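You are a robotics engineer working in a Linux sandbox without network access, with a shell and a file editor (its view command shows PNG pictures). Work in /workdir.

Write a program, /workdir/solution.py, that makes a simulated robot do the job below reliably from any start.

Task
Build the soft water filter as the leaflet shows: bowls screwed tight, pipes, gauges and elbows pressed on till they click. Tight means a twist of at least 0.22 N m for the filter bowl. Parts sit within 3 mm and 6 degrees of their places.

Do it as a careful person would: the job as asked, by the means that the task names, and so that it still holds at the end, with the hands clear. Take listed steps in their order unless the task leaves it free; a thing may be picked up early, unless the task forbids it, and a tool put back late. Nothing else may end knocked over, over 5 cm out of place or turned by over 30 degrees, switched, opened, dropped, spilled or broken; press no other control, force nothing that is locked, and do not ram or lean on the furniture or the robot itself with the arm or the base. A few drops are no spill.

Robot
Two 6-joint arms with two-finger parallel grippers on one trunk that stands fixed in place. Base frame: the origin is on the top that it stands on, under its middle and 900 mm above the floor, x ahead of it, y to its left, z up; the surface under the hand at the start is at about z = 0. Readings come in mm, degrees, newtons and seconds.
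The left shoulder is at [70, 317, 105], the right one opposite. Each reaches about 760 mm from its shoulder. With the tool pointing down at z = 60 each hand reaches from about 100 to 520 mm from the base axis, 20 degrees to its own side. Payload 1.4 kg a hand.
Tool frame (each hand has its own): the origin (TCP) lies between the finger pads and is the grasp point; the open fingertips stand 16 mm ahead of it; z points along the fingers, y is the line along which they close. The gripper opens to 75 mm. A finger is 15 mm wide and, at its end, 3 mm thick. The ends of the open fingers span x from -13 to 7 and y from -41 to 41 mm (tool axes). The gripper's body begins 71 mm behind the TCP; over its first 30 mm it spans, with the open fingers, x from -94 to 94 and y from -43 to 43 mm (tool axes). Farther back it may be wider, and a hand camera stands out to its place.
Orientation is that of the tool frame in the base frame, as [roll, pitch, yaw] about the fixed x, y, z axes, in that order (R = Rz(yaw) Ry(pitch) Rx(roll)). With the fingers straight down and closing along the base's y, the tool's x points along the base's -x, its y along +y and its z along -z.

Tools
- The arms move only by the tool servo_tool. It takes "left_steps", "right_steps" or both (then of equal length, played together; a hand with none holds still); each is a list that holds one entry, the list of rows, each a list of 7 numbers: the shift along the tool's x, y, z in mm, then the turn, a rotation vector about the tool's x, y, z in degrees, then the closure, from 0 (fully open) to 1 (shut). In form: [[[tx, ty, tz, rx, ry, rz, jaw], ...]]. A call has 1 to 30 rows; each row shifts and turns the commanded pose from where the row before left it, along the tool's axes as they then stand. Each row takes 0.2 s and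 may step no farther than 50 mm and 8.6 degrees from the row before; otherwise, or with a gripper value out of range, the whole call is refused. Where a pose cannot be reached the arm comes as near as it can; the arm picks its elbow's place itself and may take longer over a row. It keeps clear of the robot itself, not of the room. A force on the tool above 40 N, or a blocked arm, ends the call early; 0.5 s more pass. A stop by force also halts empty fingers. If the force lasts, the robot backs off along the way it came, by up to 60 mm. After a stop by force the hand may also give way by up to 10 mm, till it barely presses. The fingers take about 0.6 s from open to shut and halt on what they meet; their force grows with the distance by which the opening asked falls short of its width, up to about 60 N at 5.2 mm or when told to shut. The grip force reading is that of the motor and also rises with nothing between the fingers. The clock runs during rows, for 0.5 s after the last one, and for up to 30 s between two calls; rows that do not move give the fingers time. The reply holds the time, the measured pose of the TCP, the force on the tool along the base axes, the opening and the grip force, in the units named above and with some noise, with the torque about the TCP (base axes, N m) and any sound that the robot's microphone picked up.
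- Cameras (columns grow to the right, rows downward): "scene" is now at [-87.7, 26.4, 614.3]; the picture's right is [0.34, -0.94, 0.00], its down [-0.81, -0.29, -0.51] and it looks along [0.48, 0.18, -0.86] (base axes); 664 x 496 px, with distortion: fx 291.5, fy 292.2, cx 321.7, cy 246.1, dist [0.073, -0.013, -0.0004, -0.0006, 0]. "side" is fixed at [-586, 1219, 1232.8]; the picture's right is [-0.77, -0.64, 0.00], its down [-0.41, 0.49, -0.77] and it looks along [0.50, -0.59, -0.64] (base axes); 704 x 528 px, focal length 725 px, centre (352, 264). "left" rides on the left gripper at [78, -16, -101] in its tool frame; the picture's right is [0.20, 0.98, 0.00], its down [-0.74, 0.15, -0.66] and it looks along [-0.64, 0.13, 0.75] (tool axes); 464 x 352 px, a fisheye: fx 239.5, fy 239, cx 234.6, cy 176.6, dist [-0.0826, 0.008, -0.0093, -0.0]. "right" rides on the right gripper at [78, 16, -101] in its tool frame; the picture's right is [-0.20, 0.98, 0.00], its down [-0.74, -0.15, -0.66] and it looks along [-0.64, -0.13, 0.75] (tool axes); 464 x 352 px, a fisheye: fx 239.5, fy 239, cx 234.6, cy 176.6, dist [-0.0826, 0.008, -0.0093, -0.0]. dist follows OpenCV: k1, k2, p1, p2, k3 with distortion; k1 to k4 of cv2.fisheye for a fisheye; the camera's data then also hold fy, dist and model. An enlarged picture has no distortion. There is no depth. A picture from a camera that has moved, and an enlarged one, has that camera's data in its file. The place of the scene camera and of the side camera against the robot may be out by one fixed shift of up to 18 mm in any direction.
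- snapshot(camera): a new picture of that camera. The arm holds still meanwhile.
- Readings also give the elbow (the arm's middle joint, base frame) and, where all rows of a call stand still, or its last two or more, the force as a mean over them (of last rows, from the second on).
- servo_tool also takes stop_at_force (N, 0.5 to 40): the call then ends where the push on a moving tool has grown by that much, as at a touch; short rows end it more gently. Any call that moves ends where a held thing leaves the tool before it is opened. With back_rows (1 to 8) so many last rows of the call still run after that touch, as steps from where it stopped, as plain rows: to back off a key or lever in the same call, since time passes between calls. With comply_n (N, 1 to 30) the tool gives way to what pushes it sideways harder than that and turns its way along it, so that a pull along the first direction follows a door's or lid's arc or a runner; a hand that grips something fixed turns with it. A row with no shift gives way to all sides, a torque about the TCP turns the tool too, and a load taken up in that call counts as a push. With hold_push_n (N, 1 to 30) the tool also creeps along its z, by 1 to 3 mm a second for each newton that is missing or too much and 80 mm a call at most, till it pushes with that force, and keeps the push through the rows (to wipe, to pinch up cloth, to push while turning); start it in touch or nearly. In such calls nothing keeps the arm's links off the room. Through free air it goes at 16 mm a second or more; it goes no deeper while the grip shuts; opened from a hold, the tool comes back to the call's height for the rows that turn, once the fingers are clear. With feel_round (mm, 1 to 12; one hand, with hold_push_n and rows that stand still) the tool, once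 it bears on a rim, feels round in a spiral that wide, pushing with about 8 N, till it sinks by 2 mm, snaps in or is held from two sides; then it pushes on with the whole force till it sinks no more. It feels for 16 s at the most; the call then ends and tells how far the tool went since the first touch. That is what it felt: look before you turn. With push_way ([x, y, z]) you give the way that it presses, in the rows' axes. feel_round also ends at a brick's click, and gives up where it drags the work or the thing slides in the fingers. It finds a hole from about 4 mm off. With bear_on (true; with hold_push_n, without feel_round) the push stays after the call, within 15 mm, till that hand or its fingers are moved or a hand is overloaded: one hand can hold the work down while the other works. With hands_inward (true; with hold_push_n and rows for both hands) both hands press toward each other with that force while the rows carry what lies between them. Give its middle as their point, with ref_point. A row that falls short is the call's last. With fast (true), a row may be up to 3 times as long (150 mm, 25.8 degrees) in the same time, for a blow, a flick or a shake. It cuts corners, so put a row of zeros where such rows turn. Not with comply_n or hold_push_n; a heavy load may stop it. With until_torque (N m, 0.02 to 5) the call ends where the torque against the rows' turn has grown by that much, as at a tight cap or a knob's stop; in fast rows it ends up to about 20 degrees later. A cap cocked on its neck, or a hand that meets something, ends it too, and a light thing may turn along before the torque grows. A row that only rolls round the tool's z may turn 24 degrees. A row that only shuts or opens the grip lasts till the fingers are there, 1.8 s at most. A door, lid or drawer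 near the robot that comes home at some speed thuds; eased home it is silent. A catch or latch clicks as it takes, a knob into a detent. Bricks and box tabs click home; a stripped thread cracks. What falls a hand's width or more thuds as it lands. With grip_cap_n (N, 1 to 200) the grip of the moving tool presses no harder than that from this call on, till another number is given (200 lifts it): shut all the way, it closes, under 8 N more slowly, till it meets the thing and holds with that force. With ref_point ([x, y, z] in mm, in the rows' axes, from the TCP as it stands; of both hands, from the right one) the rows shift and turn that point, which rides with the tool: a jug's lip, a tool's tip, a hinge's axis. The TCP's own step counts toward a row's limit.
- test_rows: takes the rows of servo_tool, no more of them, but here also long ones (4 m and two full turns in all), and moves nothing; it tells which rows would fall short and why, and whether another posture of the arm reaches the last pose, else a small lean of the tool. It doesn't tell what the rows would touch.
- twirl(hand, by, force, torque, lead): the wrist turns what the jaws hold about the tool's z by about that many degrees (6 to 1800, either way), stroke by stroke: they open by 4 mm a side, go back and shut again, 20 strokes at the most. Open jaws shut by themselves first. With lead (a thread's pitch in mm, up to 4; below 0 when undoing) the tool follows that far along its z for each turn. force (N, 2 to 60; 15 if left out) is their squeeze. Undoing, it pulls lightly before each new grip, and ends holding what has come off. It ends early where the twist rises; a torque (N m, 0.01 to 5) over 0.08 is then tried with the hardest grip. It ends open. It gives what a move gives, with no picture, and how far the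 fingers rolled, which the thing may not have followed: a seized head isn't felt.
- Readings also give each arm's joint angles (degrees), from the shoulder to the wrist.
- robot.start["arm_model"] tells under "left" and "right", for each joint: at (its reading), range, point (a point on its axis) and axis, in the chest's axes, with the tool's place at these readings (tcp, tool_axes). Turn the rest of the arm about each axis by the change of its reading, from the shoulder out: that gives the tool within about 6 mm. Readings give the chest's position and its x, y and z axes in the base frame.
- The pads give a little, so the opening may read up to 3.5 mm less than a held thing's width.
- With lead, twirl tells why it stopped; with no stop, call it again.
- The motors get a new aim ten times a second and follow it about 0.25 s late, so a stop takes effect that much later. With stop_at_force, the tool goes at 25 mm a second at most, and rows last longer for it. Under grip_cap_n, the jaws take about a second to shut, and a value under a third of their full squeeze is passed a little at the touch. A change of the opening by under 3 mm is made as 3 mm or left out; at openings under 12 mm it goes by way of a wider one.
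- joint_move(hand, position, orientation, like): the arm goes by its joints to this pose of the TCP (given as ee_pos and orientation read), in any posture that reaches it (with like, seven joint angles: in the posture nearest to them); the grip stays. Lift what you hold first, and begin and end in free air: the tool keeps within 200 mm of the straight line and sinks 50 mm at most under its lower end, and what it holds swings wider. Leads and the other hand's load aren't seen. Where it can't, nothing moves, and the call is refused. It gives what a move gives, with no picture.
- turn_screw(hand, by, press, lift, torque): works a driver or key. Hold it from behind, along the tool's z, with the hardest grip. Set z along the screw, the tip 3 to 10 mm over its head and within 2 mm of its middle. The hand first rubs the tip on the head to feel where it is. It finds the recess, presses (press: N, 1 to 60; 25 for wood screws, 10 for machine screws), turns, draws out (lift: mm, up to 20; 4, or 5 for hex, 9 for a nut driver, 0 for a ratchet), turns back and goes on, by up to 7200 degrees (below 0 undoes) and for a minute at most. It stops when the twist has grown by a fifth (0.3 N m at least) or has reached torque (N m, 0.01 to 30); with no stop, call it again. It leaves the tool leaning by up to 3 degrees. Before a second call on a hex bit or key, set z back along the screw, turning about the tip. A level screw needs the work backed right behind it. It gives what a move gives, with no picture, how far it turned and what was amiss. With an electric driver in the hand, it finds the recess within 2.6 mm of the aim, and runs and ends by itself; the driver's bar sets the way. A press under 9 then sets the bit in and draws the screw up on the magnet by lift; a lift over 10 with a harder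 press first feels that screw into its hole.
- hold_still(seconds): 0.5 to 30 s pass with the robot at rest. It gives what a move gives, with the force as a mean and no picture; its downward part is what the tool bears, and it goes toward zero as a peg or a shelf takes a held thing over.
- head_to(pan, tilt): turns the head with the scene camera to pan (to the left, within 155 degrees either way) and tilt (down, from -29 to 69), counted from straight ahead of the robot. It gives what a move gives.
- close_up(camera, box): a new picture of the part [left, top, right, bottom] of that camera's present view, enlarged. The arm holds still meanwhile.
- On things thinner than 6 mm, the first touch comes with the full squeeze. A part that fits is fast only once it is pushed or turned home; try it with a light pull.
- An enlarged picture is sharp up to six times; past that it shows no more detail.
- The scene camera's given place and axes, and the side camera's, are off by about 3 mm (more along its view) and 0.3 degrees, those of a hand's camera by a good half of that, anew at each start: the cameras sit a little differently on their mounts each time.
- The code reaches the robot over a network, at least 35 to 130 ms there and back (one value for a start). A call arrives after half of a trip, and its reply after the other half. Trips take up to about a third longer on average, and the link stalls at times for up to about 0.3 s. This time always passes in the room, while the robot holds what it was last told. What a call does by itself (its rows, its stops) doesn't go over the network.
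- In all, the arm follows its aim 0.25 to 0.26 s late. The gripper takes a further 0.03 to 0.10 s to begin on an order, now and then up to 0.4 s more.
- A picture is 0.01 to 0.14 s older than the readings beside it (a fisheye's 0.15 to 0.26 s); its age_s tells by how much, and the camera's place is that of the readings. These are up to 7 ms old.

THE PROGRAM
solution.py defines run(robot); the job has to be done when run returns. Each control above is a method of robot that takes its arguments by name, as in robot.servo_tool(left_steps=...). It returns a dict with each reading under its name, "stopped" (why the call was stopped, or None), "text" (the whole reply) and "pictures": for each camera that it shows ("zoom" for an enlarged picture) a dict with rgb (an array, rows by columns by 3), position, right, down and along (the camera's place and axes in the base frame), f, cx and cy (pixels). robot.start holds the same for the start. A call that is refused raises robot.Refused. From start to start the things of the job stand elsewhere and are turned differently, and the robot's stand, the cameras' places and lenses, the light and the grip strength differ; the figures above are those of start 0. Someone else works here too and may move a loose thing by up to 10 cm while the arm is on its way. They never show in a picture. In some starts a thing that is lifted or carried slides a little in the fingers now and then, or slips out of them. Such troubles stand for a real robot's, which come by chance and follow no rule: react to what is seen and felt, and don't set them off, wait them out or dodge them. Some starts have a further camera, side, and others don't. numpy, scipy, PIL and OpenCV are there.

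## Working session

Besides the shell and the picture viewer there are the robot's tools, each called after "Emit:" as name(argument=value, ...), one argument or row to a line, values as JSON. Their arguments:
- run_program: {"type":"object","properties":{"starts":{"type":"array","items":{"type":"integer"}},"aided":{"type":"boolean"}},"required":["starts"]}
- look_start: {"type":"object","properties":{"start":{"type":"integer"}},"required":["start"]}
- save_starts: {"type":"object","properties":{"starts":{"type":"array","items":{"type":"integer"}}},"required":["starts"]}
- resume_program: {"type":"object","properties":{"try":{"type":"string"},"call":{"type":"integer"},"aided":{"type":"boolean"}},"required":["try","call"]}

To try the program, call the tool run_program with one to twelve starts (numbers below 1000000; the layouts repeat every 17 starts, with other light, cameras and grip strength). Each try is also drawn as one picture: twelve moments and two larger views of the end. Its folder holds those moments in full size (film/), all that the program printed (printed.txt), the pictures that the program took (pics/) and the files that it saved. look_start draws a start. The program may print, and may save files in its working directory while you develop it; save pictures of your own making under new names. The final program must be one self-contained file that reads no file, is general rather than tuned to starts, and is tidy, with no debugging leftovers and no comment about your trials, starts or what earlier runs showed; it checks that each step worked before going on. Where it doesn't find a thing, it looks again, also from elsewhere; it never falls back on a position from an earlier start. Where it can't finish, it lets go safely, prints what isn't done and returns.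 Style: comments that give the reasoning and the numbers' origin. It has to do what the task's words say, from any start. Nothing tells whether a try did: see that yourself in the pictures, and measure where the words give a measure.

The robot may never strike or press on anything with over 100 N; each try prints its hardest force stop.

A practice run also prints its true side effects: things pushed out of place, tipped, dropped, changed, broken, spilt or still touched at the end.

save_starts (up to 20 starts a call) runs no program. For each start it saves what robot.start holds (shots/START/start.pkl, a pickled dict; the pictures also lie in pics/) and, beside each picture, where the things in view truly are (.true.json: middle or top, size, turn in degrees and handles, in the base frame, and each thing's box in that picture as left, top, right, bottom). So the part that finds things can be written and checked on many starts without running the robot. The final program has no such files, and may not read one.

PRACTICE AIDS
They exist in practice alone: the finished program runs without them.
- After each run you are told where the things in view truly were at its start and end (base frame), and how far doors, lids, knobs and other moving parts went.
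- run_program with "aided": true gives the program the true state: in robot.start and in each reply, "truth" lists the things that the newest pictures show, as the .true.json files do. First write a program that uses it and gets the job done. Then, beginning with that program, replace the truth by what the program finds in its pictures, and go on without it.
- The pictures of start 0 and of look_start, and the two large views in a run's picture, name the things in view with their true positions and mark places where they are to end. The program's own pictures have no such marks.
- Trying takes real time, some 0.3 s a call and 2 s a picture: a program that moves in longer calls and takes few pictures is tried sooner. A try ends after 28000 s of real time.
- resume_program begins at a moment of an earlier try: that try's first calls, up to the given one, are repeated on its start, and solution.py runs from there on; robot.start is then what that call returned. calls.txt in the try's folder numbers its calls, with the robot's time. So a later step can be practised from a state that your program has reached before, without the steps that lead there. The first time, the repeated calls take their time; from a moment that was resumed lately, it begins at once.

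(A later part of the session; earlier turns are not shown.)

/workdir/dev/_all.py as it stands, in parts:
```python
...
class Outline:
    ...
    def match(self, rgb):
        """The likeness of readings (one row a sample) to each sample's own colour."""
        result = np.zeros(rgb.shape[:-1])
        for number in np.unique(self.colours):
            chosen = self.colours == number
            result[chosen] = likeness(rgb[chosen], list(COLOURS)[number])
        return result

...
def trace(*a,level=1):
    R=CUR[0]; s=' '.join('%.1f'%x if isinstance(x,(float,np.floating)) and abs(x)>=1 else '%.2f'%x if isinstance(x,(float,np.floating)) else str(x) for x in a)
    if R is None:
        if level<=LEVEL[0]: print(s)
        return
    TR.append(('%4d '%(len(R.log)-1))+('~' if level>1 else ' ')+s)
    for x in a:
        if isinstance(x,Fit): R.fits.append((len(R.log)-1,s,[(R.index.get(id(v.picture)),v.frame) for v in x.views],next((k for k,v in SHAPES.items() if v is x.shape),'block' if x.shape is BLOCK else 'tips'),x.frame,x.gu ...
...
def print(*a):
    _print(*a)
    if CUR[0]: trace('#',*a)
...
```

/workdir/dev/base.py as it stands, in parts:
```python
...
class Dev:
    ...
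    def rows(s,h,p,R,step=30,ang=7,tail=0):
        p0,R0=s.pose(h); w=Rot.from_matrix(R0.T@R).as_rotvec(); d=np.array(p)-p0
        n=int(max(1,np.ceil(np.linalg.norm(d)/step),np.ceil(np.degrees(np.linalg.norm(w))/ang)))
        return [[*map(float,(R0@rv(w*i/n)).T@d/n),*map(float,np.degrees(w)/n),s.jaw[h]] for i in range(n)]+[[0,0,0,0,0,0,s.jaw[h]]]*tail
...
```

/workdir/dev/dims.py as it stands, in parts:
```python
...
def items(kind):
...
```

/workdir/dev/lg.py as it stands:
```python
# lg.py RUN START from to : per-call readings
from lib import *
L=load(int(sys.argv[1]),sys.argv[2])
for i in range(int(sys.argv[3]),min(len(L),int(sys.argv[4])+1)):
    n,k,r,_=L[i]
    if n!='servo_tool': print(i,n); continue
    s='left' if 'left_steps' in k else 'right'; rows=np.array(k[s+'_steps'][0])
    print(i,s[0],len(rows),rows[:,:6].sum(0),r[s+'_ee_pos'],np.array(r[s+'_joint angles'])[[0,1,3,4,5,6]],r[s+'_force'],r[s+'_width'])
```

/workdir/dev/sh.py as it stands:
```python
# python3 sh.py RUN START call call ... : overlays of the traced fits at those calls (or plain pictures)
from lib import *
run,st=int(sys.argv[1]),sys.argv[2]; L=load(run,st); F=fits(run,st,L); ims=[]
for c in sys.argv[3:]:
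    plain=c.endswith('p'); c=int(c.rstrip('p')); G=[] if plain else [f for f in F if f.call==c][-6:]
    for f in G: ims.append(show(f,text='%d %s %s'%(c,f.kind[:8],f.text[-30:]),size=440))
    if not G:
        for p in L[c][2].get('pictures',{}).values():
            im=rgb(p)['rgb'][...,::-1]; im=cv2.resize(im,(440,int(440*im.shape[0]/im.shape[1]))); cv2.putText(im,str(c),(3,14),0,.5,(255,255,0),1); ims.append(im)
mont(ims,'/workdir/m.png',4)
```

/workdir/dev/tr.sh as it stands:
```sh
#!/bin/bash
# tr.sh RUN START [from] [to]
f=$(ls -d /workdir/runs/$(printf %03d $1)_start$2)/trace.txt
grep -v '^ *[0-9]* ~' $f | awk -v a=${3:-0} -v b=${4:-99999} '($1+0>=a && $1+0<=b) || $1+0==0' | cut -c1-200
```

```bash
cd /workdir/dev && ./tr.sh 23 33 795 880 | cut -c1-170; python3 lg.py 23 33 800 813; python3 lg.py 23 33 846 853
```

```text
 795    twist 24 0.44 0.07 -0.59 54.0
 798    block left [ 0.3 -0.5 -0.1 -0.  -0.  -0. ] s1.00 c0.94 v0.30 q0.57 n162
 799    review [-0.4  0.   1. ] 0.28 0.02 s0.85 c0.75 v1.00 q0.71 n123
 800    checkpoint first link pipe 800
 800  SEAT first link pipe left [236.9 409.9  16.4] pitch 30 yaw -1.8 -1.8 cost 0.52 0.17 1.3
 803    block left [ 0.3 -0.4  0.6 -0.1 -0.2  0. ] s0.97 c0.88 v0.43 q0.76 n178
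 804    inspect link pipe [-0.3 -0.1  0.2 -0.1 -0.2 -0.2] [236.6 409.7  16.6] s0.99 c0.81 v1.00 q0.86 n177
 806    inspect link pipe [ 0.5 -0.   0.1 -0.1 -0.3 -0.1] [237.2 409.7  16.7] s0.99 c0.80 v1.00 q0.85 n178
 808    gripped 48.9 52.2
 809    held link pipe [ 0.2  0.4  0.2 -0.2  0.2 -0. ] [10.5 -0.  26.5] s0.99 c0.79 v0.79 q0.84 n141
 811     ! servo_tool None ["left hand out of reach, approached as far as the arm can: row 6 (row 6: the arm would meet the robot's body; short by 28.0 mm and 1.0 degrees
 811  # first link pipe: the left arm was stopped: out of reach
 814    block left [ 0.7 -0.5  0.6  0.1 -0.1  0. ] s0.98 c0.92 v0.74 q0.92 n337
 815    held link pipe [-0.5 -0.1  0.2 -0.   0.1  0.1] [10.9 -0.1 26.1] s0.98 c0.96 v0.79 q0.95 n140
 815    offset [-2.1  0.7  8.3]
 819    block left [-0.   0.3  0.  -0.  -0.   0.2] s0.98 c0.93 v0.67 q0.93 n303
 820    held link pipe [ 0.3  0.1 -0.2  0.1  0.   0.2] [10.6 -0.  26.4] s0.99 c0.97 v0.79 q0.97 n141
 820    offset [ 0.2  0.2 -0.9]
 821    entered 13.6 13.7 [-1.4, -0.7, 7.4]
 823    block left [ 0.2  0.2  0.3  0.  -0.1  0.1] s0.99 c0.93 v0.67 q0.94 n304
 824    held link pipe [ 0.2  0.  -0.1 -0.   0.  -0.1] [10.5 -0.  26.5] s0.99 c0.97 v0.79 q0.97 n142
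 824    offset [ 0.2  0.3 -2.3]
 825    entered 13.6 12.8 [-2.3, -0.8, 5.6]
 827    block left [-0.2 -0.5  0.1 -0.  -0.  -0.1] s0.97 c0.93 v0.67 q0.93 n299
 828    held link pipe [-0.1 -0.   0.  -0.   0.1 -0.1] [10.6 -0.  26.4] s1.00 c0.97 v0.79 q0.98 n143
 828    offset [ 0.2  0.5 -0.8]
 831    entered 13.6 13.6 [-2.2, -0.2, 8.2]
 833    block left [ 0.  -0.2  0.  -0.  -0.  -0. ] s0.98 c0.93 v0.66 q0.94 n299
 834    held link pipe [ 0.   0.  -0.   0.  -0.   0.1] [10.6 -0.  26.5] s0.98 c0.97 v0.79 q0.96 n140
 834    offset [-0.7  0.9 -1.9]
 836    block left [ 0.1  0.  -0.1  0.  -0.  -0.1] s0.98 c0.93 v0.68 q0.93 n304
 837    held link pipe [-0.1 -0.   0.   0.   0.1  0.1] [10.7 -0.  26.4] s0.99 c0.97 v0.79 q0.96 n141
 837    offset [-0.1 -0.   0.1]
 840    entered 13.6 9.6 [0.6, -0.1, 0.5]
 842    block left [ 0.2  0.1  0.1  0.  -0.1  0. ] s0.97 c0.94 v0.69 q0.93 n308
 843    held link pipe [ 0.  -0.  -0.  -0.   0.  -0.1] [10.7 -0.  26.4] s0.99 c0.97 v0.79 q0.97 n142
 843    offset [ 0.5 -0.5 -0.8]
 846    entered 13.6 7.7 [1.6, -0.9, 0.4]
 847    lowered 0 [ 0.7 -0.1  1.5] [-1.6, 0.9, 4.1]
 848    pressed 8 [-0.1  0.8 -0.3] [-1.2, -0.4, 10.2] 48.9
 849    pressed 12 [-0.1  0.4  0.5] [0.1, 0.1, 11.7] 48.9
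 850    pressed 16 [-0.8  0.9 -1.1] [-1.0, 1.1, 14.3] 48.9
 851     ! servo_tool None ["left hand out of reach, approached as far as the arm can: row 2 (row 2: the arm would meet the robot's body; short by 4.0 mm and 1.0 degrees)
 851  # first link pipe: the left arm was stopped: out of reach
 855    block left [ 0.3 -0.2  0.3  0.1 -0.1 -0.1] s0.99 c0.92 v0.45 q0.84 n206
 856    review [-0.2  0.4  1.7] 0.36 0.20 s0.96 c0.88 v0.86 q0.88 n149
 862  # first link pipe: the left hand does not get to its place
 866    block left [ 0.6 -0.1  0.1  0.  -0.1  0. ] s0.98 c0.93 v0.54 q0.93 n243
 867    review [0.1 0.4 1.5] 0.72 0.55 s0.93 c0.97 v1.00 q0.91 n167
 873  # first link pipe: the left hand does not get to its place
 874  # Not done: first link pipe, second link pipe, inlet gauge, outlet gauge, inlet elbow, outlet elbow
800 l 5 [ -3.1   3.4 -35.1  -0.1   0.3  -0.2] [335.4, 279.1, 165.2] [ 1.9  9.3 84.9 86.  95.2 38. ] [-1.6, -0.7, -0.7] 67.1
801 l 22 [119.9 150.   71.7  13.2 -19.4  38.9] [220.3, 402.0, 63.4] [-39.5 -27.8 139.6  50.2  72.6 -39.2] [-0.7, 0.1, 1.8] 67.1
802 l 4 [0. 0. 0. 0. 0. 0.] [220.2, 402.0, 63.3] [-39.5 -27.8 139.6  50.2  72.6 -39.2] [-0.5, 0.4, -0.3] 67.1
803 snapshot
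804 close_up
805 l 4 [ 4.8 -0.7 10.7  0.4  0.   0. ] [220.4, 401.4, 51.5] [-39.4 -26.8 141.8  47.5  72.5 -39.2] [-1.1, 0.3, 1.1] 67.1
806 close_up
807 l 5 [ 9.1  0.8 19.8  0.1 -0.1  0.1] [220.0, 400.9, 29.4] [-39.3 -25.5 146.2  41.7  72.5 -39.3] [0.3, 0.0, 0.6] 67.1
808 l 4 [0. 0. 0. 0. 0. 0.] [220.6, 401.8, 29.1] [-39.5 -25.4 146.3  41.4  72.4 -39.3] [-0.1, -0.5, 3.8] 48.9
809 close_up
810 l 4 [-14.    2.1 -23.7  -1.   -0.7   0.2] [220.6, 401.8, 48.7] [-39.4 -27.1 142.7  46.4  72.5 -39.3] [0.3, -0.8, -1.2] 48.9
811 l 14 [ -58.7 -159.7  -17.6   -4.6   -0.9    1.5] [231.7, 354.9, 89.3] [-20.7 -34.6 137.4  54.   80.8 -23.2] [-0.1, 0.8, 0.0] 48.9
812 l 4 [ -9.3   0.8 -18.9   0.1   0.3  -0. ] [230.6, 354.8, 106.3] [-20.8 -34.2 133.3  58.2  80.8 -22.9] [0.2, -1.1, -1.1] 48.9
813 l 11 [ -16.9 -112.1   32.    -3.3   -0.5   -0.2] [253.6, 242.7, 85.3] [ 22.5 -28.4 135.5  49.9 101.6  16.8] [-0.8, 0.0, 0.3] 48.9
846 l 5 [ 2.9  0.1  7.9  0.3 -0.9  0.1] [254.3, 242.0, 67.8] [ 22.8 -28.9 140.1  44.8 102.   16.7] [1.6, -0.9, 0.4] 48.9
847 l 4 [ 3.5 -0.6  8.7 -0.1  0.8  0.1] [255.2, 241.8, 61.5] [ 22.8 -28.5 141.3  43.1 102.   16.8] [-1.6, 0.9, 4.1] 48.9
848 l 4 [25.2  3.2  4.9 -0.6  5.5  0.9] [254.5, 242.6, 60.0] [ 22.6 -27.8 141.2  43.2 101.8  16.5] [-1.2, -0.4, 10.2] 48.9
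849 l 4 [10.7  0.4  0.4 -0.   1.8  0. ] [254.3, 242.3, 60.5] [ 22.7 -28.5 141.6  42.9 101.8  16.4] [0.1, 0.1, 11.7] 48.9
850 l 4 [ 9.1  1.6  1.5 -0.5  3.   0.3] [253.8, 242.7, 59.1] [ 22.7 -28.  141.5  43.1 101.9  16.5] [-1.0, 1.1, 14.3] 48.9
851 l 4 [12.7  1.4  2.5  0.   2.1  0.4] [253.3, 242.7, 58.7] [ 22.8 -27.9 141.5  43.2 101.9  16.6] [0.3, 0.7, 15.7] 48.9
852 l 4 [0. 0. 0. 0. 0. 0.] [241.8, 245.4, 49.1] [ 22.7 -27.4 142.8  44.4 101.3  17.1] [-0.1, 2.1, 11.5] 61.6
853 l 6 [ -4.4   4.8 -35.3  -0.    2.5  -0.1] [202.8, 256.4, 64.3] [ 22.1 -27.1 138.1  59.3  99.1  17.1] [-1.2, 0.5, 0.0] 61.9
```

```bash
cd /workdir/dev && ./tr.sh 23 32 1090 1121 | cut -c1-150; python3 sh.py 23 32 1110 1122 1143 1155 1155p 1154
```

```text
1093    block left [0. 0. 0. 0. 0. 0.] s0.00 c0.00 v0.00 q0.00 n0
1094    inspect inlet elbow [  1.1 -14.    0.7  -0.1   0.1   0.9] [248.3 550.3  13.8] s0.78 c0.86 v1.00 q0.71 n107
1097    inspect inlet elbow [-0.1 -0.3  0.6  0.1  0.5  2.4] [248.1 550.7  14.2] s0.77 c0.79 v1.00 q0.66 n106
1102    gripped 16.5 55.8
1103    slid? inlet elbow [-0.8 -4.7  2.6 -4.2  0.9  3.3] s0.77 c0.74 v0.74 q0.63 n79 0.69
1103    held inlet elbow [-0.8 -4.7  2.6 -4.2  0.9  3.3] [15.3 -0.8 23.3] s0.77 c0.74 v0.74 q0.63 n79
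1107    block left [-0.1  0.1  0.8 -0.1 -0.  -0. ] s0.96 c0.74 v0.21 q0.33 n93
1108    slid? inlet elbow [ 0.5 -2.8 -2.   2.6 -0.8 -0.6] s0.77 c0.67 v0.73 q0.59 n78 0.74
1108    held inlet elbow [ 0.4 -2.8 -1.8  0.7  0.1  0. ] [14.  -0.3 26.4] s0.74 c0.66 v0.72 q0.56 n73
1108    offset [ 1.4 -2.3  8.1]
1110    block left [-0.3  1.  -0.  -0.1 -0.   0.2] s1.00 c0.74 v0.19 q0.31 n86
1111    slid? inlet elbow [ -0.    0.1   2.7 -22.4   1.5   2.7] s0.69 c0.64 v0.79 q0.52 n74 0.66
1111    held inlet elbow [ 0.2  1.5  1.1  0.6 -0.5  0.6] [14.6 -0.1 24.7] s0.66 c0.58 v0.73 q0.47 n67
1111    offset [0.4 0.3 0.3]
1112    entered 13.6 15.4 [-1.1, 1.4, 8.6]
1114    block left [ 0.1 -0.4  0.2 -0.   0.  -0.1] s1.00 c0.72 v0.19 q0.30 n84
1115    slid? inlet elbow [ -0.1   1.9   3.7 -23.3   2.4   3.6] s0.64 c0.62 v0.84 q0.47 n74 0.72
1115    held inlet elbow [ 0.1  1.6  0.7  0.5 -0.2  0.2] [15.5 -0.1 23.1] s0.72 c0.56 v0.73 q0.50 n73
1115    offset [ 0.3  1.  -0.3]
1121    block left [ 0.  -0.1 -0.  -0.1 -0.  -0. ] s1.00 c0.71 v0.19 q0.30 n84
```

View /workdir/m.png

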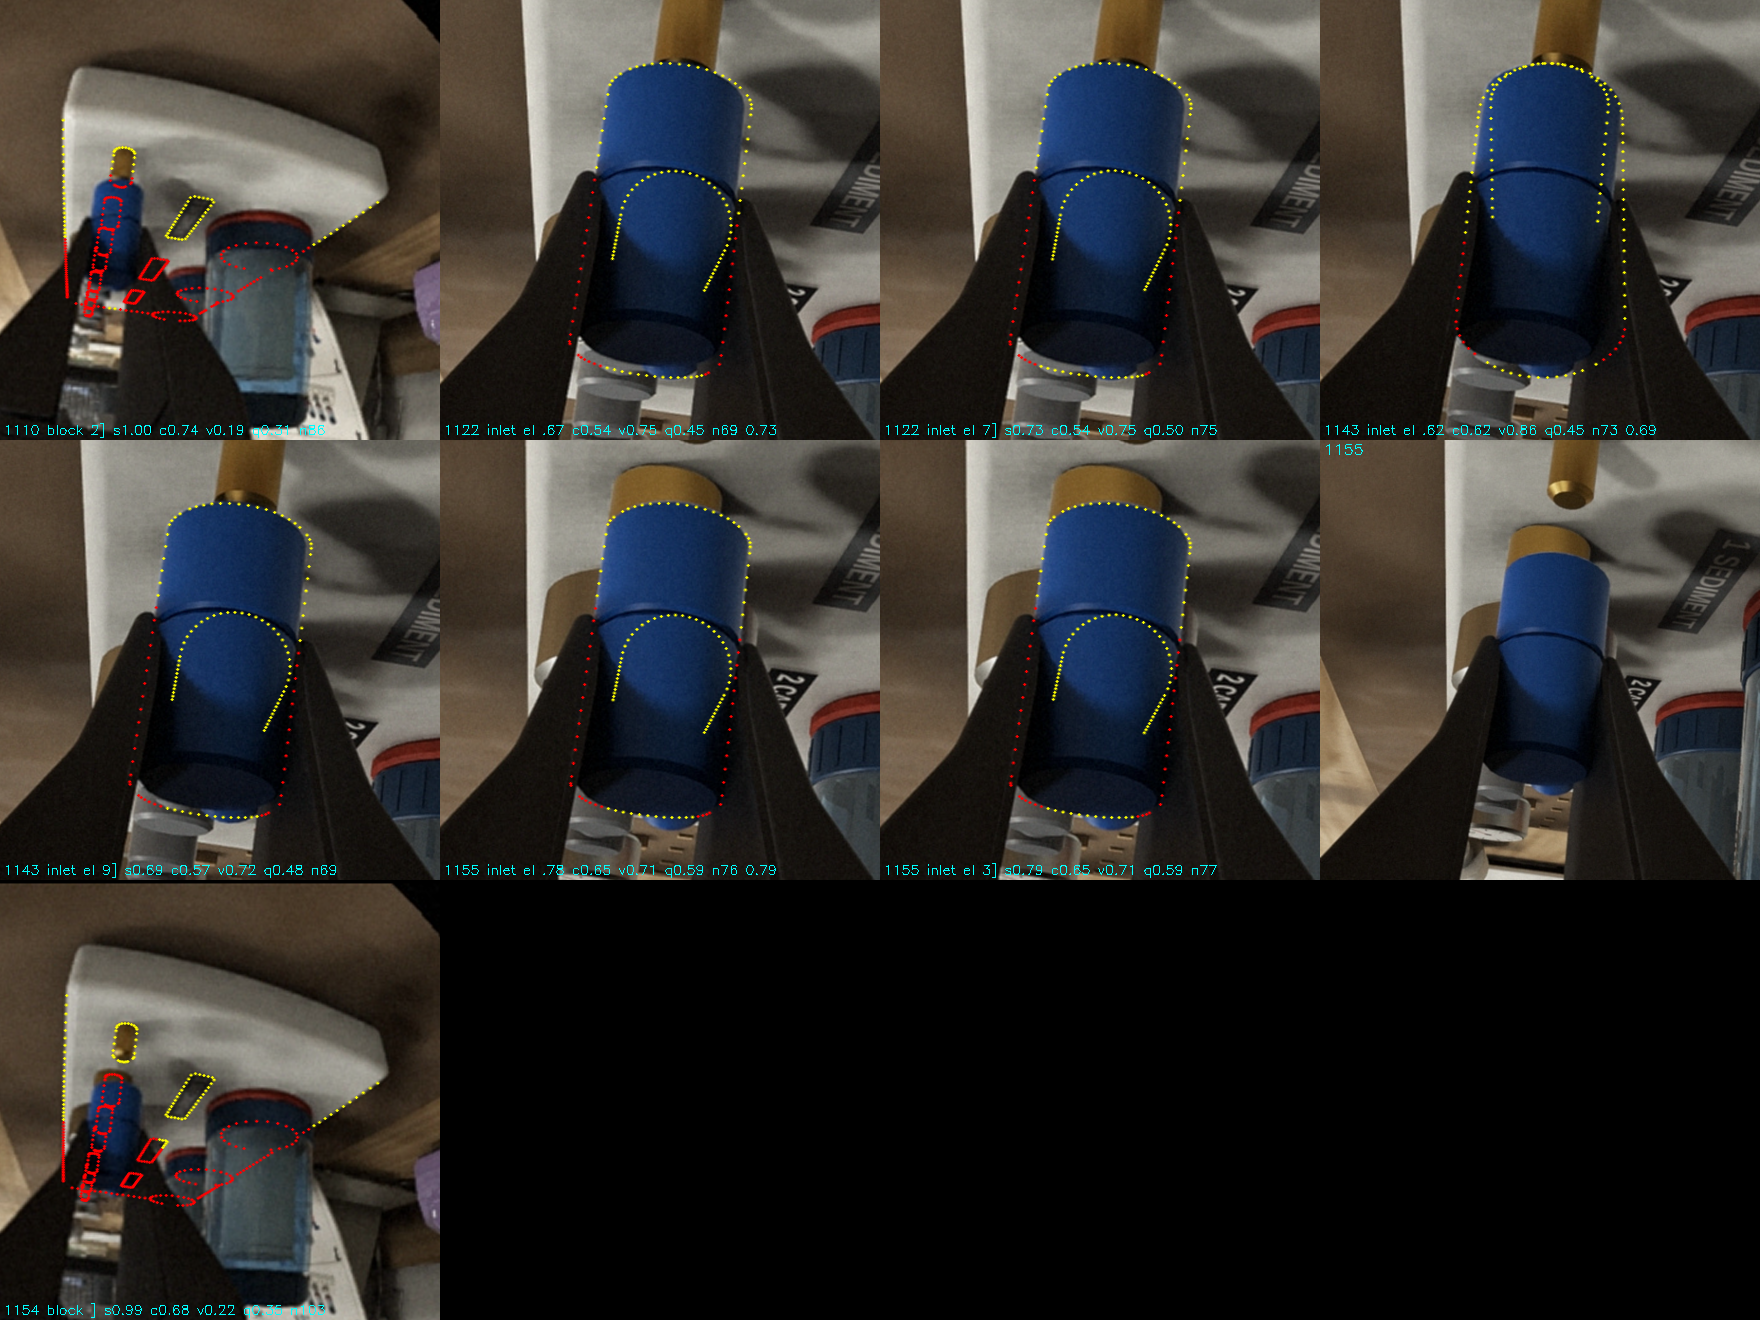

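```bash
cd /workdir/dev && grep -n "elbow" ../runs/023_start32/trace.txt | head -24 | cut -c1-190; python3 sh.py 23 32 1094 1097 1097p; for s in 24 26 27 31; do grep -h "SEAT .*elbow\|inspect .*elbow\|found .*elbow" ../runs/023_start$s/trace.txt | cut -c1-170; done
```

```text
19:   9 ~  try inlet elbow [518.4 540.6  12.8] s0.26 c0.64 v1.00 q0.20 n33
20:   9 ~  try inlet elbow [522.9 631.5  13. ] s0.00 c0.00 v0.00 q0.00 n0
21:   9 ~  try inlet elbow [411.2 398.6  13.4] s0.24 c0.28 v1.00 q0.12 n30
22:   9 ~  try outlet elbow [589.7 639.5  13.8] s0.31 c0.70 v1.00 q0.25 n40
39:   9 ~  try inlet elbow [414.2 396.2  13.4] s0.23 c0.28 v1.00 q0.11 n31
55:   9 ~  try inlet elbow [516.4 -20.5  12.7] s0.38 c0.28 v1.00 q0.19 n47
56:   9 ~  try outlet elbow [ 246.4 -224.7   12.8] s0.83 c0.99 v1.00 q0.82 n111
61:   9    found outlet elbow [ 246.4 -224.7   12.8] 0.82
94:  37 ~  try inlet elbow [518.9 541.5  13. ] s0.00 c0.00 v0.00 q0.00 n0
95:  37 ~  try inlet elbow [252.3 541.3  13.3] s0.27 c0.20 v1.00 q0.12 n35
97:  37 ~  try inlet elbow [ 563.9 -187.9   13.1] s0.39 c0.19 v1.00 q0.17 n52
99:  39 ~  try inlet elbow [247.2 564.3  13.1] s0.60 c0.91 v1.00 q0.57 n76
100:  39 ~  try inlet elbow [526.9 485.5  13. ] s0.00 c0.00 v0.00 q0.00 n0
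101:  39 ~  try inlet elbow [506.9 521.5  13. ] s0.00 c0.00 v0.00 q0.00 n0
102:  39    found inlet elbow [247.2 564.3  13.1] 0.57
851:1089    checkpoint inlet elbow 1089
852:1089  SEAT inlet elbow left [247.2 564.3  13.1] pitch 30 yaw 70.8 -89.9 cost 0.52 1.3 2.3
855:1094    inspect inlet elbow [  1.1 -14.    0.7  -0.1   0.1   0.9] [248.3 550.3  13.8] s0.78 c0.86 v1.00 q0.71 n107
856:1097    inspect inlet elbow [-0.1 -0.3  0.6  0.1  0.5  2.4] [248.1 550.7  14.2] s0.77 c0.79 v1.00 q0.66 n106
858:1103    slid? inlet elbow [-0.8 -4.7  2.6 -4.2  0.9  3.3] s0.77 c0.74 v0.74 q0.63 n79 0.69
859:1103    held inlet elbow [-0.8 -4.7  2.6 -4.2  0.9  3.3] [15.3 -0.8 23.3] s0.77 c0.74 v0.74 q0.63 n79
862:1108    slid? inlet elbow [ 0.5 -2.8 -2.   2.6 -0.8 -0.6] s0.77 c0.67 v0.73 q0.59 n78 0.74
863:1108    held inlet elbow [ 0.4 -2.8 -1.8  0.7  0.1  0. ] [14.  -0.3 26.4] s0.74 c0.66 v0.72 q0.56 n73
866:1111    slid? inlet elbow [ -0.    0.1   2.7 -22.4   1.5   2.7] s0.69 c0.64 v0.79 q0.52 n74 0.66
   9    found outlet elbow [ 201.4 -209.8   19.7] 0.78
  39    found inlet elbow [211.9 572.6  19.5] 0.78
 976  SEAT inlet elbow left [211.9 572.6  19.5] pitch 15 yaw 87.4 89.0 cost 0.01 1.7 1.8
 980    inspect inlet elbow [ 2.1 -2.7  0.4 -0.  -0.   1.9] [214.1 569.8  19.9] s0.98 c0.74 v1.00 q0.80 n123
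 983    inspect inlet elbow [ 0.6 -0.   0.1  0.1  0.2 -0.3] [214.5 569.9  19.8] s0.98 c0.70 v1.00 q0.77 n121
1008  SEAT outlet elbow right [ 201.4 -209.8   19.7] pitch 15 yaw -268.4 89.0 cost 0.01 0.35 1.4
1014    inspect outlet elbow [ 1.3 -2.2 -0.2 -0.3  0.3 -2.5] [ 202.7 -212.    19.6] s0.98 c0.93 v1.00 q0.92 n120
1016    inspect outlet elbow [-0.2 -0.2  0.4 -0.1  0.2 -0.2] [ 202.7 -211.8   20. ] s1.00 c0.87 v1.00 q0.91 n122
   9    found outlet elbow [ 235.9 -222.5   17.6] 0.79
  39    found inlet elbow [223.2 558.1  17.5] 0.80
1091  SEAT inlet elbow left [223.2 558.1  17.5] pitch 15 yaw 89.0 -269.2 cost 0.01 1.7 1.9
1095    inspect inlet elbow [ 2.  -1.   1.6  0.2  0.1  2.1] [225.2 557.1  19.1] s0.99 c0.73 v1.00 q0.80 n123
1097    inspect inlet elbow [ 1.1 -0.6 -0.   0.3  0.3 -0.3] [226.  556.1  18.2] s1.00 c0.66 v1.00 q0.76 n123
1118  SEAT outlet elbow right [ 235.9 -222.5   17.6] pitch 15 yaw -267.9 -269.2 cost 0.01 0.42 1.4
1124    inspect outlet elbow [ 2.2  0.6  0.1  0.   0.4 -1. ] [ 238.1 -221.9   17.8] s0.99 c0.93 v1.00 q0.95 n119
1126    inspect outlet elbow [-0.  -0.4  0.   0.2  0.1 -0.1] [ 238.1 -222.3   17.7] s0.99 c0.87 v1.00 q0.90 n121
   9    found outlet elbow [ 207.7 -220.    15.2] 0.81
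  39    found inlet elbow [222.9 565.5  15. ] 0.81
 959  SEAT inlet elbow left [222.9 565.5  15. ] pitch 15 yaw 87.7 88.8 cost 0.01 1.7 1.9
 964    inspect inlet elbow [ 0.5 -4.7  0.5 -0.1  0.   1.3] [223.4 560.9  15.5] s0.99 c0.73 v1.00 q0.81 n124
 966    inspect inlet elbow [ 1.3 -1.1  0.1  0.2  0.1 -0.3] [224.7 560.   15.4] s0.99 c0.67 v1.00 q0.76 n122
 987  SEAT outlet elbow right [ 207.7 -220.    15.2] pitch 15 yaw -269.4 88.8 cost 0.01 0.27 1.4
 993    inspect outlet elbow [ 0.9 -0.7  0.7 -0.3  0.6 -1.8] [ 208.6 -220.7   15.9] s0.98 c0.94 v1.00 q0.94 n121
 995    inspect outlet elbow [ 0.1 -0.9  0.2 -0.2  0.3 -0.2] [ 208.9 -221.2   15.8] s0.98 c0.89 v1.00 q0.90 n120
   9    found outlet elbow [ 254.6 -235.3   14. ] 0.85
  39    found inlet elbow [256.3 549.4  13.9] 0.82
 905  SEAT inlet elbow left [256.3 549.4  13.9] pitch 15 yaw 88.5 89.8 cost 0.01 1.7 1.9
 910    inspect inlet elbow [-0.4 -3.9  1.   0.4  0.4  1.5] [255.9 545.5  15. ] s1.00 c0.80 v1.00 q0.86 n125
 912    inspect inlet elbow [ 1.4 -0.7  0.2  0.4  0.2 -0.3] [257.4 544.6  14.6] s1.00 c0.75 v1.00 q0.82 n124
 947  SEAT outlet elbow right [ 254.6 -235.3   14. ] pitch 15 yaw -267.2 89.8 cost 0.01 0.50 1.4
 953    inspect outlet elbow [ 0.  -1.5  0.  -0.3  0.6 -2.7] [ 254.7 -236.7   14. ] s1.00 c0.96 v1.00 q0.97 n121
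 955    inspect outlet elbow [-0.  -0.8  0.1 -0.   0.4 -0.2] [ 255.1 -237.    14.2] s1.00 c0.89 v1.00 q0.93 n121
```

View /workdir/m.png

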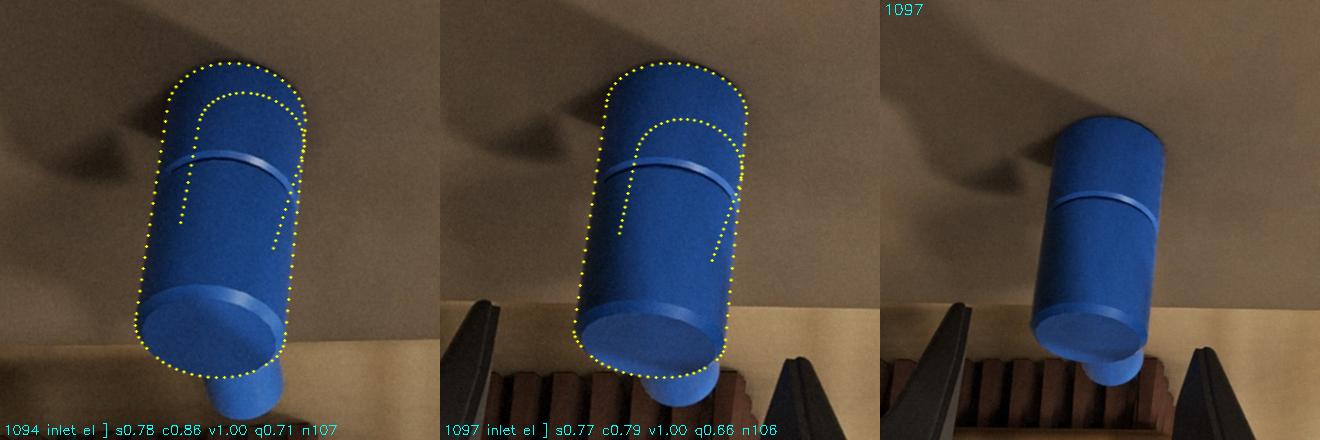

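```bash
cd /workdir/dev && python3 - <<'E'
import glob,re
import numpy as np
for f in sorted(glob.glob('../runs/02[0-3]_start*/trace.txt')):
    out=[]
    for l in open(f):
        m=re.match(r'\s*(\d+)\s+held (.*?) \[([^\]]*)\]',l)
        if m:
            d=np.array(m.group(3).split(),float)
            if np.abs(d[:3]).max()>2.2 or np.abs(d[3:]).max()>4: out.append('%s %s %s'%(m.group(1),m.group(2),d))
        if ' # ' in l: out.append(l.strip()[:70])
    print(f[8:20],len(out)); 
    for o in out[:9]: print('     ',o)
E
```

```text
020_start20/ 9
      61 ring [ 1.6 -0.4  0.5 -4.6 -0.6  1.4]
      116 ring [-0.6  0.6  2.8  4.2  5.4 -3.3]
      149  # carbon sealing ring: the right hand does not get to its place
      205 resin cartridge [ 1.9 -0.8 -3.7 -0.5 -1.2 -0. ]
      750  # sediment bowl: the left hand does not get to its place
      759  # sediment bowl: the left hand does not get to its place
      768  # sediment bowl: the left hand does not get to its place
      777  # sediment bowl: the left hand does not get to its place
      778  # Not done: sediment bowl, first link pipe, second link pipe, inl
020_start21/ 7
      222 carbon cartridge [ -4.   -0.2 -18.1   0.2   5.5   2.1]
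      229 carbon cartridge [ 4.8 -0.2  1.  -0.4 -6.4  0.1]
      937  # first link pipe: the left hand does not get to its place
      954  # first link pipe: the left hand does not get to its place
      1199  # first link pipe: the link pipe does not go on
      1208  # first link pipe: the left hand does not get to its place
      1209  # Not done: first link pipe, second link pipe, inlet gauge, outl
020_start22/ 7
      66 ring [ 0.8  0.7 -0.  -6.8 -0.4  1.7]
      634  # sediment bowl: the bowl is not where it was
      1111  # first link pipe: the link pipe does not go on
      1334  # first link pipe: the link pipe does not go on
      1554  # first link pipe: the left hand does not get to its place
      1590  # first link pipe: the left hand does not get to its place
      1591  # Not done: first link pipe, second link pipe, inlet gauge, outl
020_start23/ 7
      724  # sediment bowl: the bowl is not where it was
      741  # sediment bowl: the left hand does not get to its place
      752  # sediment bowl: the left hand does not get to its place
      775 bowl [  1.8  -0.7 -15.2  -0.3  -1.    0.4]
      801  # sediment bowl: the left hand does not get to its place
      802  # the left arm was stopped: out of reach
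      802  # Not done: sediment bowl, first link pipe, second link pipe, inl
021_start20/ 0
022_start20/ 0
023_start24/ 5
      50 ring [ 1.6 -0.6  1.3 -6.3 -2.5  1.1]
      54 ring [ 0.3  0.9 -2.3  5.  -2.2 -1.6]
      152 resin cartridge [-2.5  0.6  0.7  0.3  1.6  0.1]
      824  # first link pipe: the left arm was stopped: out of reach
      1048  # The filter is built.
023_start25/ 5
      74  # sediment sealing ring: the ring is beside its seat
      102  # sediment sealing ring: the ring cannot be pressed down
      107  # sediment sealing ring: the ring cannot be pressed down
      112  # sediment sealing ring: the ring cannot be pressed down
      113  # Not done: sediment sealing ring, carbon sealing ring, resin sea
023_start26/ 9
      157  # carbon sealing ring: the carbon sealing ring does not sit as it
      174 ring [-0.3 -1.1 -2.5  1.4  2.  -0.6]
      216  # carbon sealing ring: the carbon sealing ring does not sit as it
      255 ring [ 0.8  0.  -0.7 -1.4 -4.3  0.5]
      281 resin cartridge [ 1.7 -1.  -3.9 -0.7 -1.2  0. ]
      732  # sediment bowl: the left hand does not get to its place
      743  # sediment bowl: the left hand does not get to its place
      1070 gauge [ 0.4  0.5 -7.5  1.7 -1.5 -0.1]
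      1163  # The filter is built.
023_start27/ 4
      62 ring [ 1.6 -2.6  1.3 -5.  -0.7  2.6]
      141 ring [ 0.1 -0.1  2.3 -4.7  0.   1.8]
      873 gauge [-0.2 -0.1 -3.3 -0.3  0.2  0. ]
      1076  # The filter is built.
023_start28/ 5
      138  # carbon sealing ring: the carbon sealing ring does not sit as it
      183  # carbon sealing ring: the ring cannot be pressed down
      188  # carbon sealing ring: the ring cannot be pressed down
      193  # carbon sealing ring: the ring cannot be pressed down
      195  # Not done: carbon sealing ring, resin sealing ring, resin cartri
023_start29/ 5
      128  # carbon sealing ring: the carbon sealing ring does not sit as it
      207  # carbon sealing ring: the carbon sealing ring does not sit as it
      219  # carbon sealing ring: the fingers have missed
      221  # carbon sealing ring: no hand can take the ring to its place
      222  # Not done: carbon sealing ring, resin sealing ring, resin cartri
023_start30/ 7
      56 ring [ 1.9 -1.5  0.8 -6.8 -0.9  2.1]
      122  # carbon sealing ring: the carbon sealing ring does not sit as it
      166  # resin sealing ring: the fingers have missed
      168  # resin sealing ring: no hand can take the ring to its place
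      170  # resin sealing ring: no hand can take the ring to its place
      172  # resin sealing ring: no hand can take the ring to its place
      173  # Not done: resin sealing ring, resin cartridge, carbon cartridge
023_start31/ 2
      58 ring [ 2.1 -1.6  1.6 -5.6 -3.5  1.4]
      980  # The filter is built.
023_start32/ 10
      60 ring [ 2.4 -1.4  1.4 -4.8 -1.1  1.8]
      144  # carbon sealing ring: the carbon sealing ring does not sit as it
      232 resin cartridge [ 0.6 -0.9 -2.5 -0.6 -0.3 -0. ]
      1103 inlet elbow [-0.8 -4.7  2.6 -4.2  0.9  3.3]
      1108 inlet elbow [ 0.4 -2.8 -1.8  0.7  0.1  0. ]
      1144  # inlet elbow: the left arm was stopped: out of reach
      1151  # inlet elbow: the left arm was stopped: out of reach
      1157  # inlet elbow: the left arm was stopped: out of reach
      1163  # inlet elbow: the left arm was stopped: out of reach
023_start33/ 6
      67 ring [ 0.5  1.3  0.9 -4.9  0.1  0.7]
      811  # first link pipe: the left arm was stopped: out of reach
      851  # first link pipe: the left arm was stopped: out of reach
      862  # first link pipe: the left hand does not get to its place
      873  # first link pipe: the left hand does not get to its place
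      874  # Not done: first link pipe, second link pipe, inlet gauge, outle
```

```bash
cd /workdir/dev && ./tr.sh 20 21 210 240 | cut -c1-150; echo; ./tr.sh 20 23 765 785 | cut -c1-150; echo; ./tr.sh 23 26 1060 1085 | cut -c1-150; python3 lg.py 23 26 1062 1072;  python3 lg.py 20 21 214 224; cat ../runs/023_start26/printed.txt; ls ../runs/023_start26
```

```text
 211    block left [0. 0. 0. 0. 0. 0.] s0.00 c0.00 v0.02 q0.00 n0
 212    inspect carbon cartridge [-0.5  2.3 -0.1  0.3 -0.1  0. ] [341.6 554.8  15.2] s0.96 c0.95 v1.00 q0.92 n92
 214    inspect carbon cartridge [-0.4  0.6  0.3  0.2 -0.1  0. ] [341.2 554.9  15.5] s0.95 c0.90 v1.00 q0.88 n91
 217    gripped 37.0 58.0
 218    held carbon cartridge [-0.9 -1.3  0.3 -0.1  0.4  0. ] [ 8.5  0.1 64.5] s0.96 c0.93 v0.76 q0.91 n70
 221    block left [-0.1 -0.6 -0.1 -0.   0.  -0.1] s0.98 c0.91 v0.82 q0.92 n402
 222    slid? carbon cartridge [ -4.   -0.2 -18.1   0.2   5.5   2.1] s0.70 c0.86 v0.80 q0.63 n54 0.41
 222    held carbon cartridge [ -4.   -0.2 -18.1   0.2   5.5   2.1] [14.7 -1.1 81.9] s0.70 c0.86 v0.80 q0.63 n54
 222    offset [ -4.2   0.2 -10.3]
 228    block left [-0.1 -0.2  0.2 -0.  -0.   0. ] s0.98 c0.92 v0.74 q0.92 n360
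 229    slid? carbon cartridge [ 4.8 -0.2  1.  -0.4 -6.4  0.1] s0.86 c0.92 v0.82 q0.81 n68 0.62
 229    held carbon cartridge [ 4.8 -0.2  1.  -0.4 -6.4  0.1] [ 9.9 -0.  82. ] s0.86 c0.92 v0.82 q0.81 n68
 229    offset [4.3 0.2 0.1]
 235    block left [ 0.2  0.6 -0.1  0.   0.   0.2] s0.98 c0.90 v0.83 q0.92 n405
 236    held carbon cartridge [ 1.3 -0.1 -0.  -0.  -1.3 -0. ] [ 8.6  0.3 82.2] s0.92 c0.95 v0.82 q0.89 n73
 236    offset [ 1.  -0.1 -0.9]
 237    entered 22 13.4 [-0.7, -0.1, 0.1]
 238    lowered 0 [ 0.3 -0.7  0. ] [1.0, -0.1, 2.2]

 770    gripped 54.3 58.1
 771    slid? bowl [-0.7  0.6  0.5  0.9  0.1 -1.5] s0.86 c0.82 v0.84 q0.76 n106 0.84
 771    held bowl [-0.6  0.6  0.4  0.9  0.1 -0.1] [18.4  1.4 83.9] s0.84 c0.82 v0.85 q0.73 n103
 774    block left [ 0.2 -0.4 -0.4 -0.   0.  -0. ] s0.98 c0.93 v0.36 q0.67 n174
 775    slid? bowl [  1.8  -0.7 -15.2  -0.3  -1.    0.4] s0.81 c0.82 v0.89 q0.71 n105 0.57
 775    held bowl [  1.8  -0.7 -15.2  -0.3  -1.    0.4] [20.3  1.  99.1] s0.81 c0.82 v0.89 q0.71 n105
 775    offset [-4.6 -3.9 -0.3]
 781    block left [-0.2  0.3 -0.  -0.   0.   0.1] s1.00 c0.93 v0.34 q0.64 n168
 782    slid? bowl [-0.  -0.   0.  -0.  -0.1  0. ] s0.82 c0.82 v0.89 q0.72 n106 0.81
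 782    held bowl [-0.  -0.   0.  -0.  -0.1 -0. ] [20.3  0.9 99.1] s0.81 c0.82 v0.89 q0.71 n105
 782    offset [-4.3 -2.5  1.3]

1060    inspect gauge [ 0.2 -0.1  1.1  0.3 -0.2 -0. ] [226.1 487.   18.9] s0.97 c0.93 v1.00 q0.93 n154
1062    inspect gauge [ 0.6 -0.4 -0.  -0.1  0.  -0. ] [226.3 486.2  18.2] s0.96 c0.93 v1.00 q0.92 n150
1065    gripped 31.8 51.1
1066    held gauge [-0.6  0.5  0.7  0.5  0.1 -0.1] [15.1 -0.  34.2] s0.97 c0.86 v0.76 q0.87 n114
1069    block left [ 0.  -0.6 -0.4  0.  -0.  -0.1] s0.85 c0.83 v0.24 q0.36 n90
1070    slid? gauge [ 0.4  0.5 -7.5  1.7 -1.5 -0.1] s0.98 c0.84 v0.81 q0.87 n124 0.33
1070    held gauge [ 0.4  0.5 -7.5  1.7 -1.5 -0.1] [18.3  0.1 41.1] s0.98 c0.84 v0.81 q0.87 n124
1070    offset [-1.5  0.1  3.1]
1074    block left [ 0.3  0.6  0.1  0.1 -0.  -0. ] s0.95 c0.88 v0.18 q0.31 n75
1075    held gauge [ 0.2  0.1 -0.2 -0.  -0.1  0. ] [18.2  0.  41.3] s0.95 c0.82 v0.81 q0.83 n119
1075    offset [-0.3 -0.9 -0.6]
1079    block left [-0.   0.3  0.1  0.1  0.   0. ] s1.00 c0.90 v0.18 q0.33 n79
1080    held gauge [-0. -0.  0.  0.  0. -0.] [18.2  0.  41.3] s0.96 c0.82 v0.81 q0.84 n120
1080    offset [-0.6 -0.2 -0.5]
1081    entered 13.6 5.9 [-0.3, 0.1, 0.6]
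1082    lowered 0 [ 0.1 -0.5  1.7] [-0.1, -0.2, 3.8]
1083    pressed 8 [-0.7 -1.   1.2] [0.0, -0.5, 10.3] 31.4
1084    pressed 12 [-0.8 -1.1  0.9] [-0.1, -0.5, 13.2] 31.4
1085     ! servo_tool None ['heard: snap']
1085    pressed 16 [-1.3 -1.6 -0.5] [0.3, -1.3, 18.5] 31.4
1062 close_up
1063 l 5 [ 9.5 -1.9 17.6  0.3  0.7 -0.4] [238.0, 475.8, 39.4] [-42.6 -15.9 139.2  31.   93.4   1.4] [0.8, 0.4, 0.4] 50.0
1064 l 3 [-2.6  1.9 -3.  -0.3 -1.   0.4] [237.5, 476.3, 41.2] [-42.6 -16.5 139.2  31.   93.6   1.3] [0.5, 0.7, -0.6] 50.0
1065 l 4 [0. 0. 0. 0. 0. 0.] [237.1, 476.8, 41.4] [-42.7 -16.8 139.5  30.7  93.6   0.9] [1.1, 1.5, 0.0] 31.8
1066 close_up
1067 l 4 [-13.5   0.1 -21.4   0.1  -0.6   0. ] [236.9, 476.1, 60.4] [-42.6 -18.4 136.1  35.7  93.7   1. ] [-0.2, 0.5, -0.6] 31.8
1068 l 28 [ 188.  -307.6 -141.4   -0.9   -4.1    1. ] [283.7, 94.1, 106.1] [ 51.6  11.1  97.2  78.2 120.7  96.6] [0.3, -0.4, 0.3] 31.4
1069 snapshot
1070 close_up
1071 l 4 [-0.7  0.7  0.8  0.5  2.9 -0.3] [284.8, 96.1, 100.6] [ 50.3  10.8  98.5  76.4 119.1  95. ] [0.1, -1.6, -0.2] 31.4
1072 l 3 [-0.5 -2.2 -1.1 -0.3  0.1 -0.1] [284.8, 96.5, 101.2] [ 50.1  10.8  98.2  76.7 118.8  95. ] [-0.2, -0.6, -0.1] 31.4
214 close_up
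215 l 6 [ 2.4 -1.1 30.7  0.9 -0.2 -0.2] [351.6, 559.2, 73.8] [-39.4  30.7  76.4  68.9  85.5 -40.2] [0.5, -0.2, 0.4] 52.8
216 l 3 [-0.4  0.  -1.9 -0.4  0.8  0. ] [350.3, 558.8, 74.1] [-39.2  30.7  76.3  69.3  86.  -40.1] [-0.7, 0.4, -0.7] 52.8
217 l 4 [0. 0. 0. 0. 0. 0.] [349.3, 558.1, 74.5] [-39.2  30.7  76.2  69.7  86.1 -40.1] [-0.5, 0.4, 0.1] 37.0
218 close_up
219 l 4 [ -3.   -2.6 -25.3  -0.1  -0.4   0.2] [348.9, 556.6, 92.4] [-39.1  30.7  72.3  74.1  86.  -40.1] [-0.9, -0.5, -1.4] 36.8
220 l 27 [ -63.5 -367.8  -38.6   -0.1   -0.4   14.9] [367.6, 183.8, 135.2] [20.5 17.9 80.9 76.4 90.8  4.5] [1.5, -0.1, 0.2] 36.8
221 snapshot
222 close_up
223 l 6 [ 3.1 -1.1 -6.3 -1.4 -5.4  0.2] [362.9, 184.5, 141.7] [21.7 11.8 86.8 71.3 92.8  5. ] [1.9, -0.1, 0.8] 36.8
224 l 3 [-1.5  0.9 -4.7  0.4 -0.2 -0.3] [362.8, 185.0, 142.0] [21.6 11.8 86.8 71.4 92.8  5.1] [0.2, 0.5, -1.5] 36.8
carbon sealing ring: the carbon sealing ring does not sit as it should
carbon sealing ring: the carbon sealing ring does not sit as it should
sediment bowl: the left hand does not get to its place
sediment bowl: the left hand does not get to its place
The filter is built.
cpu 332
calls.txt
ck_carbon_bowl.pkl
ck_carbon_cartridge.pkl
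ck_carbon_sealing_ring.pkl
ck_first_link_pipe.pkl
ck_inlet_elbow.pkl
ck_inlet_gauge.pkl
ck_outlet_elbow.pkl
ck_outlet_gauge.pkl
ck_resin_bowl.pkl
ck_resin_cartridge.pkl
ck_resin_sealing_ring.pkl
ck_second_link_pipe.pkl
ck_sediment_bowl.pkl
ck_sediment_cartridge.pkl
ck_sediment_sealing_ring.pkl
film
film.png
fits.pkl
log.pkl
pics
printed.txt
solution.py
trace.txt
```

```bash
cd /workdir/dev && python3 - <<'E'
import glob,re
import numpy as np
for f in sorted(glob.glob('../runs/023_start*/trace.txt')):
    cur=None; rows={}
    for l in open(f):
        m=re.match(r'\s*(\d+)\s+SEAT (.*?) (left|right) .*pitch (\d+) yaw (\S+) (\S+)',l)
        if m: cur=m.group(2)+' '+m.group(3)[0]+m.group(4)+'/'+m.group(6)[:-2]; rows[cur]=[]
        m=re.match(r'\s*(\d+)\s+entered (\S+) (\S+)',l)
        if m: rows[cur].append('%.0f'%(float(m.group(3))-float(m.group(2))))
        m=re.match(r'\s*(\d+)\s+pressed (\S+)',l)
        if m: rows[cur]=[x for x in rows[cur] if x[0]!='p']+['p'+m.group(2)]
    if len(rows)>6: print(f[8:20],'; '.join('%s: %s'%(k.replace('cartridge','c').replace('pipe','').replace('sealing ',''),','.join(v)) for k,v in rows.items()))
E
```

```text
023_start24/ sediment ring l22/29: ; carbon ring r30/59: ; resin ring r30/44: ; resin c l15/-31: -9; carbon c l8/-16: -9; sediment c l15/-1: -0,-0,-0,-7; resin bowl l22/-46: -8; carbon bowl l22/-31: -7; sediment bowl l30/-1: -8; first link  l22/-1: -0,-8,p28; second link  r30/-1: -10,p24; inlet gauge l38/-46: -0,-7,p20; outlet gauge l30/44: -6,p16; inlet elbow l15/89: -9,p16; outlet elbow r15/89: -8,p24
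023_start26/ sediment ring l22/30: ; carbon ring r30/60: ; carbon ring r38/60: ; carbon ring l30/30: ; resin ring l22/-74: ; resin c l15/-29: -9; carbon c l8/-14: -7; sediment c l15/0.: -7; resin bowl l22/-29: -7; carbon bowl l22/-29: -7; sediment bowl l30/-14: -8; first link  l30/0.: -1,-5,p24; second link  r30/0.: -4,-9,p20; inlet gauge l38/-44: -7,p20; outlet gauge l30/45: -8,p16; inlet elbow l15/-269: -7,p16; outlet elbow r15/-269: -8,p24
023_start27/ sediment ring l22/28: ; carbon ring r30/58: ; resin ring r22/-256: ; resin c l15/-31: -7; carbon c l8/-16: -8; sediment c l15/-1: -7; resin bowl l22/-31: -7; carbon bowl l15/-31: -8; sediment bowl l30/-16: -8; first link  l22/-1: -6,p24; second link  r30/-1: -8,p20; inlet gauge l38/-46: -1,-7,p24; outlet gauge l30/43: 0,1,0,0,-7,p20; inlet elbow l15/88: -8,p16; outlet elbow r15/88: 0,0,1,-0,-6,p24
023_start31/ sediment ring l22/29: ; carbon ring r30/59: ; resin ring r30/44: ; resin c l15/-30: -7; carbon c l8/-15: -7; sediment c l15/-0.: -6; resin bowl l22/-30: -9; carbon bowl l22/-30: -8; sediment bowl l30/-15: -7; first link  l22/-0.: -7,p24; second link  r30/-0.: -6,p24; inlet gauge l38/-45: -8,p20; outlet gauge l38/44: -7,p20; inlet elbow l15/89: 0,-7,p16; outlet elbow r15/89: -6,p24
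023_start32/ sediment ring l22/30: ; carbon ring r30/60: ; resin ring l45/-59: ; resin c l15/-44: 0,0,0,-8; carbon c l8/-29: -5; sediment c l15/-14: 0,-6; resin bowl l22/-44: -9; carbon bowl l22/-29: -6; sediment bowl l30/-29: -7; first link  l22/0.: -6,p20; second link  r30/0.: -9,p24; inlet gauge l38/-44: 1,-7,p20; outlet gauge l38/45: -6,p20; inlet elbow l30/-89: 2,3
023_start33/ sediment ring l22/28: ; carbon ring r30/58: ; resin ring r15/43: ; resin c l15/-31: -7; carbon c l8/-16: -7; sediment c l15/-1: -7; resin bowl l22/-31: -9; carbon bowl l22/-31: -8; sediment bowl l30/-1: -8; first link  l30/-1: 0,-1,0,-4,-6,p16
```

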